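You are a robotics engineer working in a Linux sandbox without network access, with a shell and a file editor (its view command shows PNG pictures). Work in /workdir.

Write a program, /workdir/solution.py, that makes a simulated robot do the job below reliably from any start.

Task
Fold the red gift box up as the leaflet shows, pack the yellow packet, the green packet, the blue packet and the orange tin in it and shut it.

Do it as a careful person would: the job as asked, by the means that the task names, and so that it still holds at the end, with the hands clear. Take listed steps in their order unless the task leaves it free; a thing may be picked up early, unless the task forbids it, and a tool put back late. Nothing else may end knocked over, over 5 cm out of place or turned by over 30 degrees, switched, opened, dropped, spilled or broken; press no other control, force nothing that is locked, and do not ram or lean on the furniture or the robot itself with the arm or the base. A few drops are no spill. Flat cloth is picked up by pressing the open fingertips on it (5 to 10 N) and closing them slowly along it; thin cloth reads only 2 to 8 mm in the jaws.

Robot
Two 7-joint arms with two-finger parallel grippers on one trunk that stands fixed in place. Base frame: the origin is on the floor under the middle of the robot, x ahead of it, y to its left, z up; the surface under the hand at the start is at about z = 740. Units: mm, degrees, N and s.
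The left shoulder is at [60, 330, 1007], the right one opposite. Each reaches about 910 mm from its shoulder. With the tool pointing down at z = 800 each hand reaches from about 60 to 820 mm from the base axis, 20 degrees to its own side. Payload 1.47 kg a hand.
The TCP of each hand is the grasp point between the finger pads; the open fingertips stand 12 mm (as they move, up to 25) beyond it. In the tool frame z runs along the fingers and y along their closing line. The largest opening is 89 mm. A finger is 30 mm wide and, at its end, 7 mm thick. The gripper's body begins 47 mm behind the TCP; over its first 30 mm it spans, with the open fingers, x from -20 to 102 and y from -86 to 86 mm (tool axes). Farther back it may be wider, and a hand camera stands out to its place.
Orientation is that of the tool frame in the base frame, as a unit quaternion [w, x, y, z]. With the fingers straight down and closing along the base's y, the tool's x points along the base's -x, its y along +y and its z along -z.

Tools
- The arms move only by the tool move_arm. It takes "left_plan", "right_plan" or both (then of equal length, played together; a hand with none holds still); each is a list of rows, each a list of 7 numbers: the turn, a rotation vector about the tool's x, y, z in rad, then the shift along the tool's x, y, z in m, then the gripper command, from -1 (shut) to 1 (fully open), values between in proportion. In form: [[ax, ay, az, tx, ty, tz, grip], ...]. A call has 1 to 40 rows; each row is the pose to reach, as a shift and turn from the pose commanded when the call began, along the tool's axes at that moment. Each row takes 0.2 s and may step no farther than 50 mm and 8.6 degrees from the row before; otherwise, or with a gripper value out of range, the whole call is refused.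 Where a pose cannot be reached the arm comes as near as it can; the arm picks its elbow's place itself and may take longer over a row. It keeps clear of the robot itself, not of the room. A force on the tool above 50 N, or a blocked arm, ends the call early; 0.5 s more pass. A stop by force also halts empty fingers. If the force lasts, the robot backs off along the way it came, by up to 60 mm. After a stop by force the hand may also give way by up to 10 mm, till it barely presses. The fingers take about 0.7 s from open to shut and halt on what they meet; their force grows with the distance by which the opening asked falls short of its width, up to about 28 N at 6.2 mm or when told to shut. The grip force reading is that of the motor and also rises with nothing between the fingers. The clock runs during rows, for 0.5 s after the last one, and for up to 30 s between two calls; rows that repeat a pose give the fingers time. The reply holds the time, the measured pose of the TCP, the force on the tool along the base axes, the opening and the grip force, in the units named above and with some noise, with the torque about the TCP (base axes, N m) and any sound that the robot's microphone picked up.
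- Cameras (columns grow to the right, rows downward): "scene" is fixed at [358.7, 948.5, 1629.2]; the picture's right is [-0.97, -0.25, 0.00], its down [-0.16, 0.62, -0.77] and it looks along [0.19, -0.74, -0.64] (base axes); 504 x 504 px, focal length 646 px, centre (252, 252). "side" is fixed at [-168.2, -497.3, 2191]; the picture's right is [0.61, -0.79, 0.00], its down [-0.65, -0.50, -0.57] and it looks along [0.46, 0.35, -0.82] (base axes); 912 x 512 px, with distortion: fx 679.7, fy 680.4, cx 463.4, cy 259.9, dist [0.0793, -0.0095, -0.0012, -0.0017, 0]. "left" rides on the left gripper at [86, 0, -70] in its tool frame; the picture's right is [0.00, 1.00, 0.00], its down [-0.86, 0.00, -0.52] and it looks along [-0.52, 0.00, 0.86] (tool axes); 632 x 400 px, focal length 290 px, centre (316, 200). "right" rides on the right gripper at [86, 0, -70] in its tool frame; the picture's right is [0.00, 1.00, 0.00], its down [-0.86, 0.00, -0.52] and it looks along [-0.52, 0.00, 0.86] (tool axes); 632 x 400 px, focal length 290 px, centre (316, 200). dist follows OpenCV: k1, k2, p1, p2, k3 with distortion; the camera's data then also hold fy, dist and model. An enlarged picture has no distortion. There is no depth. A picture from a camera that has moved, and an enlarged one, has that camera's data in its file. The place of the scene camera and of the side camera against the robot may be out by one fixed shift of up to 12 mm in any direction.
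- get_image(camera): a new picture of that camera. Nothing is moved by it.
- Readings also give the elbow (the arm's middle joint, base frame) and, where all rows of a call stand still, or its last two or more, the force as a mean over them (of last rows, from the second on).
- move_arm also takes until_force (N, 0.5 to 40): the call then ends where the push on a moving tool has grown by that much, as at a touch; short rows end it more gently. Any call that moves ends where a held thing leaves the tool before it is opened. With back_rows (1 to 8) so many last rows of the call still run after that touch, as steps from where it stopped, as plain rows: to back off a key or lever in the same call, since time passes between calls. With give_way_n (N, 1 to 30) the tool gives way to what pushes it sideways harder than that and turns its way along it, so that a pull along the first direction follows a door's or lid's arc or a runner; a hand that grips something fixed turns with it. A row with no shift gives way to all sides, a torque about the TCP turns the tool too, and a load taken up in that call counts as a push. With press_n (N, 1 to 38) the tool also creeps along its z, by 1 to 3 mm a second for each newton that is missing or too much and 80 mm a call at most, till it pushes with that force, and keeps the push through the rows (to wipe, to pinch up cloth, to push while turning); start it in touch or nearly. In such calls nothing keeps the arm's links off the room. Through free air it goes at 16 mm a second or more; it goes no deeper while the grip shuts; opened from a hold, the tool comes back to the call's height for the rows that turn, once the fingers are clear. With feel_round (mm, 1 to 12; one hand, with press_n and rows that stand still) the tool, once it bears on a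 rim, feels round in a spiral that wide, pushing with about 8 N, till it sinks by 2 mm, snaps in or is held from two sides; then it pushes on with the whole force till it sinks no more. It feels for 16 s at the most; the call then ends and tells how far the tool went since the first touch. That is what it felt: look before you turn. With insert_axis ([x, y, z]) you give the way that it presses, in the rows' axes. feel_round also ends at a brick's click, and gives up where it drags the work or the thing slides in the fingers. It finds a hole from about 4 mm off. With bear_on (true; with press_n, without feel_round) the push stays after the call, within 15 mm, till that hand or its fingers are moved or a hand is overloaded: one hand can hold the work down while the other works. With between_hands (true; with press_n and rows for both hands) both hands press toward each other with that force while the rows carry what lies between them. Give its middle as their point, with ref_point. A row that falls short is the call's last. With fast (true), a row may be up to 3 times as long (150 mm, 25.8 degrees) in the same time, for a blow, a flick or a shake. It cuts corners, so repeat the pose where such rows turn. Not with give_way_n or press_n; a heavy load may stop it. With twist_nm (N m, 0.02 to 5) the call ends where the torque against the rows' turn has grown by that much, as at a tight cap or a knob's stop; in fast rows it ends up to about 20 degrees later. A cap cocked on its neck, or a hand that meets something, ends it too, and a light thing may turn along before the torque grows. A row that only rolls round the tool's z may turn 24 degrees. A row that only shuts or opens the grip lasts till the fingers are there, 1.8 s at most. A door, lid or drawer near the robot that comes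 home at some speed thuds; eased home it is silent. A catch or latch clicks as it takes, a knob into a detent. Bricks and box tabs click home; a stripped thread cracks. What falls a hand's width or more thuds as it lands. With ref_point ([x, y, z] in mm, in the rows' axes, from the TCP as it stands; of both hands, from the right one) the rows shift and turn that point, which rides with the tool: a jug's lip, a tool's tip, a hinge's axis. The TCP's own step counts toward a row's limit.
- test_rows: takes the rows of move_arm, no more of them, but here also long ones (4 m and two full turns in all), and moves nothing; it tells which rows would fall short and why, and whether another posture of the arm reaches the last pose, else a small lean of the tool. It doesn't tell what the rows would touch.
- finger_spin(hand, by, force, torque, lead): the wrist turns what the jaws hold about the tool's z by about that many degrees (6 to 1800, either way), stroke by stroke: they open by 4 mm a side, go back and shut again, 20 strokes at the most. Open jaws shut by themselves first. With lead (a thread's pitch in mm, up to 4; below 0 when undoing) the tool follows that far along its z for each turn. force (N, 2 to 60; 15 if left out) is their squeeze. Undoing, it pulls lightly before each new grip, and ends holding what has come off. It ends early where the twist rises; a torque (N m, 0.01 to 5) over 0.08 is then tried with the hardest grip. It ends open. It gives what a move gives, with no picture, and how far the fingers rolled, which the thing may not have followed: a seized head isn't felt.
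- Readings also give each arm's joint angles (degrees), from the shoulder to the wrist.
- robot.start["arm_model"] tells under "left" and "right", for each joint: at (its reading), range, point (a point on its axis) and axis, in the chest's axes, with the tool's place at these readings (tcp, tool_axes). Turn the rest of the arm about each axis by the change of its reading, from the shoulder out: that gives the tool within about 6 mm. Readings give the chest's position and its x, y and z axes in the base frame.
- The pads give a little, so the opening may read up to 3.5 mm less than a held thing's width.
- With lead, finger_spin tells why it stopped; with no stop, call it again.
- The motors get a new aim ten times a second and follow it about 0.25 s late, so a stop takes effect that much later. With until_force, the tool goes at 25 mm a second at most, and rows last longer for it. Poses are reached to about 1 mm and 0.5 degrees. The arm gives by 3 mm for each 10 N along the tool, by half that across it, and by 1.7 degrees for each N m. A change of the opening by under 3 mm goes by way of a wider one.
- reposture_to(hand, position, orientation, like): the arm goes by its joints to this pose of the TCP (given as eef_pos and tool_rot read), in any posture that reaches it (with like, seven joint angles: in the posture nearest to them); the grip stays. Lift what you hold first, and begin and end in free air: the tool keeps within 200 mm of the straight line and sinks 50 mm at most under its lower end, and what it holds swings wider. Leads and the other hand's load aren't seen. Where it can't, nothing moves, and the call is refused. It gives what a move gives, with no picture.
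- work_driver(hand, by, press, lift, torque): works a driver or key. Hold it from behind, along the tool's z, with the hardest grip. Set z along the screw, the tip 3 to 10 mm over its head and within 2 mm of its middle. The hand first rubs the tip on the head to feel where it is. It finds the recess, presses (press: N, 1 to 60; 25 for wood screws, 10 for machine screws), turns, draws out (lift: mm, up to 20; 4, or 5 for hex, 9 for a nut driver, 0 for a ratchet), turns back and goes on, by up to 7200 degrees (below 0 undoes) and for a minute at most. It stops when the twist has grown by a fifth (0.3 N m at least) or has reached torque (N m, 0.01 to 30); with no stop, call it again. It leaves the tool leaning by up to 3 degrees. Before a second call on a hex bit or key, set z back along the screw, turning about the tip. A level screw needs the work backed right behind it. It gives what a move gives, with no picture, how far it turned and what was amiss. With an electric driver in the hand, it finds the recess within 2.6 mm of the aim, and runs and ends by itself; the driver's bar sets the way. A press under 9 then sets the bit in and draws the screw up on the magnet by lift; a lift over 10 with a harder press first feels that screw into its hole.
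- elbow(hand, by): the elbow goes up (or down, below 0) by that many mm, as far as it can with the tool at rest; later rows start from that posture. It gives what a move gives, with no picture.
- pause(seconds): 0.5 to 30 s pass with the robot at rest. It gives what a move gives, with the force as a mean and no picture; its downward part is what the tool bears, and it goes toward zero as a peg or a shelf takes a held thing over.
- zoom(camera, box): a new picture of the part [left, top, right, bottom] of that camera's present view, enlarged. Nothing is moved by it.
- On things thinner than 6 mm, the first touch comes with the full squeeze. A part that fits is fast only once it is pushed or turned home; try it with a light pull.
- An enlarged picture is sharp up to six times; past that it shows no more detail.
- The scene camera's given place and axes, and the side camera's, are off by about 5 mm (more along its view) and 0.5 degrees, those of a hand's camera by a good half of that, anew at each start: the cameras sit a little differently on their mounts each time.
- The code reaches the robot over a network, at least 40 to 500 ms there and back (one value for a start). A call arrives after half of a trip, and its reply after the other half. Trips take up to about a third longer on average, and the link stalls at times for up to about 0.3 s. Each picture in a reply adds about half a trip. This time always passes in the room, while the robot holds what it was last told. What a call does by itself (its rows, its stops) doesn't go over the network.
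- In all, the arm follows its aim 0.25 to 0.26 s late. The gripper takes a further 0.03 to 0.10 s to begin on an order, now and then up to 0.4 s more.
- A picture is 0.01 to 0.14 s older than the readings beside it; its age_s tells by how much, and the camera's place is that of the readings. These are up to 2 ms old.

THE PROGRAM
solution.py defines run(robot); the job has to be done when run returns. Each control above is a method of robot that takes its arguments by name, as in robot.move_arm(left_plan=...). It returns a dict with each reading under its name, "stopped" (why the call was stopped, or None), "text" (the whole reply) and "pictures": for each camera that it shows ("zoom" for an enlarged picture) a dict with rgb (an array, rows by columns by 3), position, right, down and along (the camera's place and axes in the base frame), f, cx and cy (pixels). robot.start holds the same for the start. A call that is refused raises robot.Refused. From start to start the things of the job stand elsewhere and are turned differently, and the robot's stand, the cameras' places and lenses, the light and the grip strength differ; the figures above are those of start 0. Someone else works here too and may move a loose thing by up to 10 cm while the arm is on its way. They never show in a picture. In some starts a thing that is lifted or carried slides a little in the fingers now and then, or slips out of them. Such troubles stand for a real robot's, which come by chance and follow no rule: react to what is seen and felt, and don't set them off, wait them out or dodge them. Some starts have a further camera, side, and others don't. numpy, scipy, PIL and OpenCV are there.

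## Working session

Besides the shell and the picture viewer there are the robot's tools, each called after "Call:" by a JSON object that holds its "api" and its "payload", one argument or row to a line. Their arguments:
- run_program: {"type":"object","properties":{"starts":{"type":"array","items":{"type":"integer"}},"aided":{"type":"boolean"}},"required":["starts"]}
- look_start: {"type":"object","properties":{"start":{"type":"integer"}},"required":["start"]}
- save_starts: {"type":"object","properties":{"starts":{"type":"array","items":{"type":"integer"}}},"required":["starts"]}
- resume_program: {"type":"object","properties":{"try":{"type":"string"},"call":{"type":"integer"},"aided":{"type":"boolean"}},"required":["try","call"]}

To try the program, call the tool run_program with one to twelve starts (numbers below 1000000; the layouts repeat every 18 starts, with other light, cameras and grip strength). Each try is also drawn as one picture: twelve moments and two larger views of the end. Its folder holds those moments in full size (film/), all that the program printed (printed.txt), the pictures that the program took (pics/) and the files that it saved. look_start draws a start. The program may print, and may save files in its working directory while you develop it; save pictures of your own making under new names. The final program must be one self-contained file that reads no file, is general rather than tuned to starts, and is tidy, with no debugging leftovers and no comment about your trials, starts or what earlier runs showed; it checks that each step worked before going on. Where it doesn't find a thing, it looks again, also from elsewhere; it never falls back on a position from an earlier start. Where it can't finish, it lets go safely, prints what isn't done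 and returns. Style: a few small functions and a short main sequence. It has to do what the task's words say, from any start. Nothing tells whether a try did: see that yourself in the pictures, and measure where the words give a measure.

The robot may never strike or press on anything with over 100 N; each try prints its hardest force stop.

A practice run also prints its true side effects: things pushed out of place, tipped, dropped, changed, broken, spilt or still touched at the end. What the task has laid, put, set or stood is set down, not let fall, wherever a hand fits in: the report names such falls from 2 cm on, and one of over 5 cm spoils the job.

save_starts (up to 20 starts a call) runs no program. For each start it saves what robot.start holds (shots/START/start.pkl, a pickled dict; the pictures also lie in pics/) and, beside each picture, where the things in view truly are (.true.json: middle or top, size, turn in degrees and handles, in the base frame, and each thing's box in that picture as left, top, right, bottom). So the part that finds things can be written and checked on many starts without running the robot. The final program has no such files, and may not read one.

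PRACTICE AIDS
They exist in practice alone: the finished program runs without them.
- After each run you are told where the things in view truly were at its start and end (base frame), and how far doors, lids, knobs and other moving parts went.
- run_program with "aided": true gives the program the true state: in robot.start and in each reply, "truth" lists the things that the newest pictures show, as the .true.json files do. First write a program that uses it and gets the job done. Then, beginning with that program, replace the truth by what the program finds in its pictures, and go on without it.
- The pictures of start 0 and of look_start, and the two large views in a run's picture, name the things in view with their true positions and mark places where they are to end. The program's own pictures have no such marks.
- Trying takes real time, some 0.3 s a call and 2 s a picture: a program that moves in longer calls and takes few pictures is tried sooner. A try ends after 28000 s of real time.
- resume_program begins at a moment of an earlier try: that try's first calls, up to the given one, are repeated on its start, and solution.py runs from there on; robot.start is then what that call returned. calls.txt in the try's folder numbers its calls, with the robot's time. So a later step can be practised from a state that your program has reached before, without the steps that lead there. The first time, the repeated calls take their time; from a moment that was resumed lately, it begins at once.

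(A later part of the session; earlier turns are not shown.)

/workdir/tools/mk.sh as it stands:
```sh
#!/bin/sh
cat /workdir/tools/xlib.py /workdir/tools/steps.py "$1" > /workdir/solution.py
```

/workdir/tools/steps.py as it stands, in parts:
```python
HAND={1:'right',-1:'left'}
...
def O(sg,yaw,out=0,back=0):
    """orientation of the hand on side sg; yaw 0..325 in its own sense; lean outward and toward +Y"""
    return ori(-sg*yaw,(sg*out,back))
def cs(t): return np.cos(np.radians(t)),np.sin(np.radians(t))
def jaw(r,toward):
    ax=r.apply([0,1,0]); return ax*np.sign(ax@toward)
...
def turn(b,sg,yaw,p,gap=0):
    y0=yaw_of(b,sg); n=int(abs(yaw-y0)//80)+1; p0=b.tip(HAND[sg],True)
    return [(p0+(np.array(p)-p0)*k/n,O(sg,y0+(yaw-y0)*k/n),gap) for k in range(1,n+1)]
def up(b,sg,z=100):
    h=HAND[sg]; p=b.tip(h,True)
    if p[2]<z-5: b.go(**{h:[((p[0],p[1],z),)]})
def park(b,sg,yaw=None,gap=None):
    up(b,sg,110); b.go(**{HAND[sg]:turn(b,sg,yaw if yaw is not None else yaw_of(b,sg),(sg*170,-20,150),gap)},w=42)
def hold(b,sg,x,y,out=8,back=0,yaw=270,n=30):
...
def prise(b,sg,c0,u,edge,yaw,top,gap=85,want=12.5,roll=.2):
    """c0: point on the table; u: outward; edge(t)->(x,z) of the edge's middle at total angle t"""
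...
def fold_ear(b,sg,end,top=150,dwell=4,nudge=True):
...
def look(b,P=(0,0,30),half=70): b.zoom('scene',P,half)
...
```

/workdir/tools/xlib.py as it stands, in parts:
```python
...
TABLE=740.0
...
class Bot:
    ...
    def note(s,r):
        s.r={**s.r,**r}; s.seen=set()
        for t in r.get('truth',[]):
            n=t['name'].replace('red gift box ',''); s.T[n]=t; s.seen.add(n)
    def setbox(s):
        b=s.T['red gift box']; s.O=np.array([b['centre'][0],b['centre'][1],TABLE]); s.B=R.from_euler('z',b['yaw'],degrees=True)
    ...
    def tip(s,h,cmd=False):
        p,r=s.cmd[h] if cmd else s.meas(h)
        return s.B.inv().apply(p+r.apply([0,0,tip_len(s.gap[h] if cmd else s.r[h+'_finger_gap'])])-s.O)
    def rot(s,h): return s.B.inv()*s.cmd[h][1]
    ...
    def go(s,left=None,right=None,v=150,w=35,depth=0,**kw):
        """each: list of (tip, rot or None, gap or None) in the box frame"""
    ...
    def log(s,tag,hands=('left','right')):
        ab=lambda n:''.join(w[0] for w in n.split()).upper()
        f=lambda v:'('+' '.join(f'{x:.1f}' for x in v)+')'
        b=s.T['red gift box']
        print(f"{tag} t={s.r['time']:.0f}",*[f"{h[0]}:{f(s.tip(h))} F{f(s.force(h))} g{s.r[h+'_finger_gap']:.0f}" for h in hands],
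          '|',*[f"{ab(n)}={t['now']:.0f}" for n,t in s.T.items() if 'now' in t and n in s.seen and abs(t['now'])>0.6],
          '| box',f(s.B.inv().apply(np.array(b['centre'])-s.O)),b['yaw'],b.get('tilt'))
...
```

```bash
cd /workdir; cat > tools/lg <<'E'
#!/bin/sh
d=$(ls -d /workdir/runs/* | tail -${1:-1} | head -1); echo $d; grep -v '! touch' $d/log.txt | sed 's/ [LR]BE=-1//g; s/| box (-*0.0 -*0.0 1.0)/|/'; tail -5 $d/printed.txt; tail -1 $d/calls.txt; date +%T
E
tools/lg
```

```text
/workdir/runs/028_start0
start t=221 l:(-65.3 34.9 5.0) F(-0.8 3.1 30.0) g0 r:(132.5 -38.5 103.0) F(-0.2 -0.1 -0.4) g0 | LS=80 LFE=88 RS=82 RFE=86 | -90.0 0
   resync left [-0.5 -6.  -2.5]
hold t=230 l:(-63.1 25.4 4.9) F(0.3 -0.1 31.7) g0 | LS=80 LFE=88 RS=82 RFE=86 | box (-0.0 -5.0 1.0) -90.0 0
prise pre=7.5 f0=11.6 f1=10.5 f2=7.1 t=241 r:(15.4 -91.3 33.3) F(1.7 -5.1 6.3) g87 | LS=80 LFE=88 RS=82 RFE=86 IW=56 WT=22 | box (0.0 2.0 1.0) -89.0 0
prised t=244 r:(15.8 -136.0 12.2) F(-0.5 0.9 -0.3) g85 | LS=80 LFE=88 RFE=86 IW=24 WT=6 | box (0.0 2.0 1.0) -89.0 0
83 t=251 r:(25.2 -75.7 69.3) F(0.5 -1.0 2.4) g55 | LS=80 LFE=88 RS=82 RFE=88 FW=84 IW=42 WT=16 | box (1.0 -0.0 1.0) -89.0 0
200 t=254 r:(25.3 -54.4 42.9) F(1.1 -0.1 9.7) g48 | LS=80 LFE=96 RS=81 RFE=97 FW=91 IW=79 WT=21 | box (1.0 -0.0 1.0) -89.0 0
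212 t=255 r:(25.1 -52.9 36.4) F(1.8 -5.1 12.6) g36 | LS=82 LFE=92 RS=82 RFE=92 FW=91 IW=98 WT=20 | box (1.0 -0.0 1.0) -89.0 0
227 t=257 r:(25.1 -53.7 30.6) F(2.3 -1.5 11.9) g34 | LS=83 LFE=91 RS=83 RFE=91 FW=90 IW=106 WT=21 | box (1.0 -0.0 1.0) -89.0 0
243 t=258 r:(24.9 -55.6 28.3) F(3.2 -4.8 17.2) g30 | LS=84 LFE=90 RS=84 RFE=90 FW=89 IW=111 WT=25 | box (1.0 -0.0 1.0) -89.0 0
270 t=259 r:(24.9 -57.8 26.4) F(2.4 1.2 17.8) g27 | LS=85 LFE=90 RS=85 RFE=90 FW=89 IW=114 WT=31 | -89.0 0
pinch t=261 r:(25.0 -62.2 20.0) F(1.1 0.6 10.9) g18 | LS=87 LFE=90 RS=87 RFE=90 FW=90 IW=122 WT=42 | -89.0 0
   resync left [-0.  -6.7 -2.3]
touch t=265 l:(-73.0 -63.9 60.6) F(0.0 0.3 0.7) g0 r:(24.4 -64.8 17.1) F(0.6 -0.5 1.3) g10 | LS=88 LFE=90 RS=88 RFE=90 FW=90 IW=120 WT=58 | box (0.0 1.0 1.0) -89.0 0
press 15 t=267 l:(-72.2 -62.7 59.7) F(-4.4 -5.0 14.1) g0 r:(24.8 -64.5 16.9) F(1.1 1.8 -0.4) g9 | LS=88 LFE=90 RS=88 RFE=90 FW=90 IW=119 WT=60 | box (1.0 2.0 1.0) -89.0 0
press 25 t=269 l:(-72.1 -61.6 58.6) F(-6.2 -7.6 25.5) g0 r:(25.2 -64.5 16.5) F(0.1 2.3 0.5) g9 | LS=88 LFE=90 RS=88 RFE=90 FW=90 IW=109 WT=71 | box (1.0 2.0 1.0) -90.0 0
   ! heard: click, click
press 36 t=271 l:(-71.0 -59.9 57.4) F(-8.9 -12.2 37.0) g0 r:(26.2 -64.1 15.9) F(0.5 2.9 0.4) g9 | LS=89 LFE=90 RS=89 RFE=90 FW=90 IW=100 WT=81 | box (3.0 1.9 1.0) -90.0 0
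squeeze t=272 r:(26.2 -64.2 15.8) F(-0.3 2.8 0.1) g9 | LS=89 LFE=90 RS=89 RFE=90 FW=90 IW=99 WT=82 | box (3.0 1.9 1.0) -90.0 0
   resync left [ -1.3 -10.7   4.6]
rolled t=276 r:(24.3 -64.8 103.2) F(-0.8 0.7 1.0) g31 | LS=89 LFE=90 RS=89 RFE=90 FW=90 IW=99 WT=80 | box (0.0 1.0 1.0) -89.0 0
end t=282 l:(-169.3 -20.2 152.7) F(0.8 1.2 -0.6) g0 r:(170.0 -21.0 153.7) F(0.5 0.9 0.6) g31 | LS=89 LFE=90 RS=89 RFE=90 FW=90 IW=99 WT=80 | box (0.0 1.0 1.0) -89.0 0
105 282.1 s zoom
18:05:53
```

```bash
cd /workdir
sed -n 96,105p runs/028_start0/calls.txt
cat >> tools/steps.py <<'E'
def grab_front(b,sg,x=25):
    h=HAND[sg]; up(b,sg); b.go(**{h:turn(b,sg,270,(sg*x,-65.5,100),36)+[((sg*x,-65.5,25),)]},w=42); b.go(**{h:[(None,None,0),(None,),(None,)]}); b.log('grabbed',(h,))
def slide(b,sg,xy,yaw):
    h=HAND[sg]; p,r=b.tip(h,True),b.rot(h); b.O=np.array([*xy,TABLE]); b.B=R.from_euler('z',yaw,degrees=True)
    b.go(**{h:[(p,r)]},v=60,w=20); b.log('slid',(h,)); b.setbox()
def let_go(b,sg):
    b.go(**{HAND[sg]:[(None,None,36),(None,)]}); up(b,sg)
def lidchain(a1,a2,a3,rho,off=1.5):
    p=np.array([69,1.5]); t=0
    for a,l in ((a1,49),(a2,128.5),(a3,rho)):
        t+=a; c,n=cs(t); p=p+l*np.array([c,n])
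    return p+off*np.array([n,-c])
def raise_back(b,sg,x=5):
    h=HAND[sg]; H=(h,); go=lambda p,**k:b.go(**{h:p},**k); Y=np.array([0,1.,0])
    prise(b,sg,np.array([sg*x,246.5,0]),Y,lambda t:(41.5*cs(t)[0],1.5+41.5*cs(t)[1]),270,80,roll=.25)
    r=O(sg,270,0,0)
    def A(a1,a2,a3,gap,extra=0,s=11):
        T=a1+a2+a3; y,z=lidchain(a1,a2,a3,41.5 if T<=90 else 41.5-s); z-=s if T<=90 else 0
        return (np.array([sg*x,y+extra,z])-jaw(r,Y)*gap/2,r,gap)
    go([A(0,0,40,85,8),A(0,0,55,85),A(0,0,65,85)]+[A(a,np.interp(a,[0,20],[0,10]),65,85) for a in (3,6,10,15,20,25,30)],v=50); b.log('30',H)
    go([A(a,12,np.interp(a,[30,60],[65,55]),np.interp(a,[30,70],[85,20])) for a in range(40,91,10)]+[A(90,17,55,20)],v=80); b.log('90',H)
    b.note(b.robot.pause(seconds=8))
    go([A(a,8,45,20,5) for a in range(85,39,-10)],v=100); p=b.tip(h,True); go([(p+[0,0,90],)]); b.log('raised',H)
E
cat > exp/e8.py <<'E'
def run(robot):
    b=Bot(robot); b.log('start'); grab_front(b,1); slide(b,1,(440,150),-90); look(b); fold_ear(b,-1,1,nudge=False); let_go(b,1); park(b,1,270,0)
    hold(b,-1,-55,-15,out=15); fold_ear(b,1,1,nudge=False); park(b,-1,270,85)
    hold(b,1,55,-15,out=15); look(b,(0,100,50),110); raise_back(b,-1); b.go(left=[((-200,100,280),)]); look(b,(0,100,80),110); b.log('end')
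E
tools/mk.sh exp/e8.py
```

```text
96 270.7 s move_arm
97 272.1 s move_arm
98 273.5 s move_arm
99 275.1 s move_arm
100 276.3 s move_arm
101 277.1 s move_arm
102 279.0 s move_arm
103 279.8 s move_arm
104 282.0 s move_arm
105 282.1 s zoom
```

Call:
{"api": "resume_program", "payload": {
  "try": "028_start0",
  "call": 104,
  "aided": true
}}

```text
start 0: the program ran to its end; ended at 404 s after 71 calls; force stops 1, the hardest at 50 N; side effects: gift is still touched; picture: runs/029_start0/film.png
truly, at the start (base frame, mm): red gift box middle [554.0, 146.0, 741.0], turned -91.0 degrees; yellow packet middle [700.0, -90.0, 749.0], turned -161.0 degrees; red gift box inside top [556.0, 146.0, 743.0], turned -91.0 degrees; green packet middle [490.0, -92.0, 749.0], turned -72.0 degrees; blue packet middle [393.0, -120.0, 749.0], turned 62.0 degrees; orange tin middle [686.0, -182.0, 749.0], turned 95.0 degrees; herb basket middle [519.0, -275.0, 767.0], turned 90.0 degrees; spreader disc middle [414.0, -280.0, 748.0], turned 90.0 degrees; red gift box right front ear middle [457.0, 21.0, 741.0], turned to -0.0 degrees (shut 90.0, open 0.0); riser stem middle [634.0, -285.0, 822.0], turned 90.0 degrees; red gift box right side middle [552.0, 20.0, 741.0], turned to 0.0 degrees (shut 90.0, open 0.0); red gift box left front ear middle [461.0, 273.0, 741.0], turned to -0.0 degrees (shut 90.0, open 0.0); red gift box wall top middle [433.0, 148.0, 741.0], turned to -0.0 degrees (shut 90.0, open 0.0); red gift box front wall middle [460.0, 147.0, 741.0], turned to -0.0 degrees (shut 90.0, open 0.0); red gift box inner wall middle [405.0, 148.0, 741.0], turned to -0.0 degrees (shut 90.0, open 0.0); red tea plaque middle [384.0, -390.0, 766.0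], turned -90.0 degrees
truly, at the end (base frame, mm): red gift box middle [421.0, 153.0, 741.0], turned -90.0 degrees; yellow packet middle [700.0, -90.0, 749.0], turned -161.0 degrees; red gift box inside top [423.0, 153.0, 743.0], turned -90.0 degrees; green packet middle [490.0, -92.0, 749.0], turned -72.0 degrees; blue packet middle [393.0, -120.0, 749.0], turned 62.0 degrees; orange tin middle [686.0, -182.0, 749.0], turned 95.0 degrees; red gift box right side middle [421.0, 51.0, 766.0], turned to 88.7 degrees (shut 90.0, open 0.0); red gift box right back ear middle [488.0, 79.0, 767.0], turned to 88.4 degrees (shut 90.0, open 0.0); red gift box right front ear middle [355.0, 80.0, 767.0], turned to 89.6 degrees (shut 90.0, open 0.0); red gift box inner wall middle [359.0, 153.0, 768.0], turned to 102.2 degrees (shut 90.0, open 0.0); red gift box wall top middle [355.0, 153.0, 791.0], turned to 76.8 degrees (shut 90.0, open 0.0); red gift box front wall middle [352.0, 153.0, 766.0], turned to 89.6 degrees (shut 90.0, open 0.0); red gift box back wall middle [515.0, 154.0, 741.0], turned to 0.0 degrees (shut 90.0, open 0.0); red gift box left back ear middle [488.0, 228.0, 767.0], turned to 86.2 degrees (shut 90.0, open 0.0); red gift box left front ear middle [355.0, 226.0, 767.0], turned to 89.6 degrees (shut 90.0, open 0.0); red gift box left side middle [420.0, 255.0, 766.0], turned to 88.7 degrees (shut 90.0, open 0.0)
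truly, parts that move: red gift box right front ear turns from 90 (shut) to 0 (open) degrees: -0 at the start, -0 to 94 on the way, 89.6 at the end; red gift box right side turns from 90 (shut) to 0 (open) degrees: 0 at the start, 0 to 88.9 on the way, 88.7 at the end; red gift box left front ear turns from 90 (shut) to 0 (open) degrees: -0 at the start, -0 to 93.1 on the way, 89.6 at the end; red gift box wall top turns from 90 (shut) to 0 (open) degrees: -0 at the start, -0 to 80.7 on the way, 76.8 at the end; red gift box front wall turns from 90 (shut) to 0 (open) degrees: -0 at the start, -0.1 to 91 on the way, 89.6 at the end; red gift box inner wall turns from 90 (shut) to 0 (open) degrees: -0 at the start, -0 to 121.6 on the way, 102.2 at the end; red gift box left side turns from 90 (shut) to 0 (open) degrees: 80 at the start, 79.9 to 88.9 on the way, 88.7 at the end; red gift box left back ear turns from 90 (shut) to 0 (open) degrees: -0.2 at the start, -0.2 to 150.2 on the way, 86.2 at the end
```

```bash
cd /workdir; tools/lg
```

```text
/workdir/runs/029_start0
start t=283 l:(-170.1 -21.9 153.5) F(-0.3 -0.2 -0.1) g0 r:(169.7 -23.2 155.2) F(-0.2 0.0 -0.3) g30 | LS=89 RS=89 LFE=90 RFE=90 WT=79 IW=100 FW=90 | box (0.0 0.0 2.0) -89.0 0
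grabbed t=288 r:(23.4 -63.7 27.3) F(1.4 -0.6 3.2) g10 | LS=89 RS=89 LFE=90 RFE=90 WT=79 IW=102 FW=90 | box (-0.9 3.0 1.0) -89.0 0
slid t=290 r:(23.2 -60.8 27.2) F(0.5 1.6 5.4) g10 | LS=89 RS=89 LFE=90 RFE=90 WT=79 IW=102 FW=90 | box (-1.0 6.0 2.0) -90.0 0
ear90 t=295 l:(-62.6 79.6 23.4) F(-0.1 1.1 0.4) g0 | LS=89 RS=89 LFE=90 RFE=90 LBE=88 WT=79 IW=102 FW=90 | box (-0.0 -3.0 2.0) -91.0 0
ear top t=297 l:(-68.1 38.6 23.3) F(1.0 0.4 -0.2) g0 | LS=89 RS=89 LFE=90 RFE=90 LBE=150 WT=79 IW=102 FW=90 | box (-0.0 -3.0 1.0) -90.0 0
ear done t=304 l:(-76.5 98.8 22.2) F(0.0 0.5 -0.6) g0 | LS=89 RS=89 LFE=90 RFE=90 LBE=87 WT=79 IW=102 FW=90 | box (-0.0 -3.0 1.0) -90.0 0
hold t=317 l:(-53.5 -14.8 6.0) F(-0.5 -1.2 33.7) g0 | LS=89 RS=89 LFE=90 RFE=90 LBE=86 WT=77 IW=102 FW=90 | box (-0.0 -2.0 1.0) -90.0 0
ear90 t=322 r:(62.9 83.5 24.0) F(-0.6 0.1 -0.5) g0 | LS=89 RS=89 LFE=90 LBE=86 RBE=86 WT=77 IW=102 FW=90 | -90.0 0
ear top t=323 r:(69.9 39.9 22.9) F(0.3 0.7 -0.4) g0 | LS=89 RS=89 LFE=90 RFE=90 LBE=86 RBE=153 WT=77 IW=102 FW=90 | -90.0 0
ear done t=330 r:(77.4 100.6 21.7) F(0.2 -0.0 -0.5) g0 | LS=89 RS=89 LFE=90 LBE=86 RBE=89 WT=77 IW=102 FW=90 | -90.0 0
   resync left [-2.5 -4.5  5.1]
   ! stopped in row 4 (right hand): the force on the tool passed its limit at 50 N (the readings are from after the stop); the commanded pose is now the me
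hold t=339 r:(52.1 -11.4 6.5) F(1.4 -0.3 1.8) g0 | LS=89 RS=89 LFE=90 RFE=90 LBE=86 RBE=89 WT=77 IW=102 FW=90 | box (-4.0 0.0 1.0) -90.0 0
prise pre=23.0 f0=2.5 f1=-0.7 f2=-0.5 t=350 l:(-5.7 220.2 7.3) F(-0.7 -0.6 -0.4) g85 | RS=89 RFE=90 RBE=88 WT=77 IW=102 FW=90 | box (2.0 -23.0 2.0) -90.0 0
prise pre=23.0 f0=2.4 f1=-0.2 f2=-0.1 t=359 l:(-5.4 222.2 7.7) F(0.1 -0.2 -0.1) g85 | RS=89 RFE=90 RBE=88 WT=77 IW=102 FW=90 | box (2.0 -23.0 1.0) -90.0 0
prise pre=23.0 f0=1.8 f1=-0.3 f2=0.6 t=368 l:(-3.6 219.7 9.0) F(-1.4 -0.5 0.7) g85 | RS=89 RFE=90 RBE=88 WT=77 IW=102 FW=90 | box (2.0 -24.0 1.0) -90.0 0
prise pre=23.0 f0=1.6 f1=-0.5 f2=-0.3 t=378 l:(-4.4 222.7 9.3) F(-0.0 -0.5 -0.2) g85 | RS=89 RFE=90 RBE=88 WT=77 IW=102 FW=90 | box (2.0 -24.0 1.0) -90.0 0
prised t=380 l:(-5.5 253.5 9.5) F(1.2 -0.0 0.8) g86 | RS=89 RFE=90 RBE=88 WT=77 IW=102 FW=90 | box (2.0 -24.0 1.0) -90.0 0
30 t=385 l:(-2.2 161.0 139.5) F(-0.5 0.5 0.3) g85 | RS=89 LFE=90 RFE=90 LBE=86 RBE=88 WT=77 IW=102 FW=90 | box (2.0 -23.0 1.0) -90.0 0
90 t=389 l:(-4.5 -4.5 184.2) F(-0.2 -0.2 0.0) g20 | LS=89 RS=89 LFE=90 RFE=90 LBE=86 RBE=88 WT=77 IW=102 FW=90 | box (2.0 -23.0 1.0) -90.0 0
raised t=402 l:(-6.3 174.9 258.9) F(-0.3 0.1 1.5) g20 | LS=89 RS=89 LFE=90 RFE=90 LBE=86 RBE=88 WT=77 IW=102 FW=90 | box (2.0 -23.0 1.0) -90.0 0
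end t=404 l:(-199.9 102.3 280.8) F(-0.5 0.2 -0.4) g20 r:(56.0 -10.8 6.6) F(0.5 -0.0 1.2) g0 | LS=89 RS=89 LFE=90 RFE=90 LBE=86 RBE=88 WT=77 IW=102 FW=90 | box (2.0 -23.0 1.0) -90.0 0
175 403.8 s zoom
18:17:42
```

```bash
cd /workdir; cat tools/xlib.py; cat tools/mk.sh; cat tools/lg
```

```text
import numpy as np
from scipy.spatial.transform import Rotation as R
TABLE=740.0
np.set_printoptions(suppress=True,precision=1)
import builtins
_LOG=open('log.txt','w')
def print(*a): builtins.print(*a,file=_LOG,flush=True)
def unit(v):
    v=np.asarray(v,float); return v/np.linalg.norm(v)
def tip_len(gap):
    return -29.9+55*np.sqrt(1-((gap/2-9)/55)**2)
def ori(yaw=0,lean=(0,0)):
    """box-frame orientation; yaw 0: camera toward -Y, jaws along X; lean: degrees by which the wrist leans toward +X,+Y"""
    base=R.from_matrix(np.array([[0,-1,0],[-1,0,0],[0,0,-1]]).T)
    return R.from_rotvec(np.radians([-lean[1],lean[0],0]))*R.from_euler('z',yaw,degrees=True)*base
class Bot:
    def __init__(s,robot):
        s.robot=robot; s.r=robot.start; s.cmd={}; s.gap={}; s.T={}
        for h in ('left','right'):
            s.sync(h); s.gap[h]=float(np.clip(s.r[h+'_finger_gap'],0,89))
            if s.gap[h]<4: s.gap[h]=0
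        s.note(s.r); s.cams=dict(robot.start.get('pictures') or {})
        for c in ('scene','side'):
            if c not in s.cams: s.cams[c]=s.pic(c)
        s.setbox()
    def note(s,r):
        s.r={**s.r,**r}; s.seen=set()
        for t in r.get('truth',[]):
            n=t['name'].replace('red gift box ',''); s.T[n]=t; s.seen.add(n)
    def setbox(s):
        b=s.T['red gift box']; s.O=np.array([b['centre'][0],b['centre'][1],TABLE]); s.B=R.from_euler('z',b['yaw'],degrees=True)
    def meas(s,h):
        q=s.r[h+'_tool_rot']; return np.array(s.r[h+'_eef_pos']),R.from_quat([q[1],q[2],q[3],q[0]])
    def sync(s,h,k=.6):
        p,r=s.meas(h); f=r.inv().apply(s.r[h+'_force'])
        s.cmd[h]=(p-r.apply(f*k),r)
    def tip(s,h,cmd=False):
        p,r=s.cmd[h] if cmd else s.meas(h)
        return s.B.inv().apply(p+r.apply([0,0,tip_len(s.gap[h] if cmd else s.r[h+'_finger_gap'])])-s.O)
    def rot(s,h): return s.B.inv()*s.cmd[h][1]
    def force(s,h): return s.B.inv().apply(s.r[h+'_force'])
    def go(s,left=None,right=None,v=150,w=35,depth=0,**kw):
        """each: list of (tip, rot or None, gap or None) in the box frame"""
        P={h:p for h,p in (('left',left),('right',right)) if p}
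        n=max(len(p) for p in P.values())
        cur={h:(s.tip(h,True),s.rot(h),s.gap[h]) for h in P}; out={h:[] for h in P}; ends=[]
        for i in range(n):
            nxt={};k=1
            for h,p in P.items():
                a=cur[h]; q=list(p[min(i,len(p)-1)])+[None,None]
                b=(a[0] if q[0] is None else np.array(q[0],float),a[1] if q[1] is None else q[1],a[2] if q[2] is None else q[2]); nxt[h]=b
                k=max(k,np.linalg.norm(b[0]-a[0])/(v*.2),np.degrees((a[1].inv()*b[1]).magnitude())/(w*.2),abs(b[2]-a[2])/22)
            k=int(np.ceil(k-1e-6))
            for h in P:
                a,b=cur[h],nxt[h]; rv=(a[1].inv()*b[1]).as_rotvec()
                for j in range(1,k+1):
                    t=j/k; r=s.B*a[1]*R.from_rotvec(rv*t); g=a[2]+(b[2]-a[2])*t
                    out[h].append((s.O+s.B.apply(a[0]+(b[0]-a[0])*t)-r.apply([0,0,tip_len(g)]),r,g))
            cur=nxt; ends.append(len(out[h]))
        N=len(next(iter(out.values())))
        for i in range(0,N,40):
            args={}
            for h in P:
                p0,r0=s.cmd[h]
                args[h+'_plan']=[[*(r0.inv()*r).as_rotvec(),*(r0.inv().apply(p-p0)/1000),float(np.clip(g/44.5-1,-1,1))] for p,r,g in out[h][i:i+40]]
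            s.note(s.robot.move_arm(**args,**kw))
            odd=[l for l in s.r['text'].split('\n') if not l.startswith(('time','left_','right_','chest','left joints','right joints','stops so far','truth'))]
            if odd: print('   !',' / '.join(l[:150] for l in odd if 'as much as was asked' not in l) or 'touch')
            for h in P:
                p,r,g=out[h][i:i+40][-1]; s.gap[h]=g
                if s.r['stopped'] or 'press_n' in kw or 'give_way_n' in kw or any('reach' in l or 'short' in l for l in odd): s.sync(h,0 if 'now the measured' in (s.r['stopped'] or '') else .6)
                else:
                    s.cmd[h]=(p,r); e=np.linalg.norm(s.meas(h)[0]-p)
                    if e>4.5 and np.linalg.norm(s.r[h+'_force'])<1.8: print('   resync',h,s.B.inv().apply(s.meas(h)[0]-p)); s.sync(h)
            if s.r['stopped']:
                if 'left the tool' in s.r['stopped'] and depth<3 and 'until_force' not in kw:
                    rest={h:[P[h][-1]] for h in P}
                    row=int(s.r['stopped'].split()[3])+i
                    k=next((j for j,e in enumerate(ends) if e>=row),n-1)
                    rest={h:P[h][min(k,len(P[h])-1):] for h in P}
                    return s.go(**rest,v=v,w=w,depth=depth+1,**kw)
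                break
        return s.r
    def pic(s,c): s.note(s.robot.get_image(camera=c)); return s.r['pictures'][c]
    def zoom(s,c,P,half=70):
        cam=s.cams[c]; d=s.O+s.B.apply(P)-cam['position']; z=d@cam['along']
        u,v=cam['cx']+cam['f']*(d@cam['right'])/z,cam['cy']+cam['f']*(d@cam['down'])/z
        k=1.78 if c=='side' else 1
        s.note(s.robot.zoom(camera=c,box=[int(u-half*k),int(v-half),int(u+half*k),int(v+half)]))
    def log(s,tag,hands=('left','right')):
        ab=lambda n:''.join(w[0] for w in n.split()).upper()
        f=lambda v:'('+' '.join(f'{x:.1f}' for x in v)+')'
        b=s.T['red gift box']
        print(f"{tag} t={s.r['time']:.0f}",*[f"{h[0]}:{f(s.tip(h))} F{f(s.force(h))} g{s.r[h+'_finger_gap']:.0f}" for h in hands],
          '|',*[f"{ab(n)}={t['now']:.0f}" for n,t in s.T.items() if 'now' in t and n in s.seen and abs(t['now'])>0.6],
          '| box',f(s.B.inv().apply(np.array(b['centre'])-s.O)),b['yaw'],b.get('tilt'))
def camzoom(b,h,P,half):
    p,r=b.meas(h); c=p+r.apply([86,0,-70]); d=b.O+b.B.apply(P)-c
    z=d@r.apply([-.518,0,.855]); u=316+290*(d@r.apply([0,1,0]))/z; v=200+290*(d@r.apply([-.855,0,-.518]))/z
    print('zoom at',round(u),round(v),'dist',round(z))
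    u=np.clip(u,half*1.58,632-half*1.58); v=np.clip(v,half,400-half)
    b.note(b.robot.zoom(camera=h,box=[int(u-half*1.58),int(v-half),int(u+half*1.58),int(v+half)]))
#!/bin/sh
cat /workdir/tools/xlib.py /workdir/tools/steps.py "$1" > /workdir/solution.py
#!/bin/sh
d=$(ls -d /workdir/runs/* | tail -${1:-1} | head -1); echo $d; grep -v '! touch' $d/log.txt | sed 's/ [LR]BE=-1//g; s/| box (-*0.0 -*0.0 1.0)/|/'; tail -5 $d/printed.txt; tail -1 $d/calls.txt; date +%T
```

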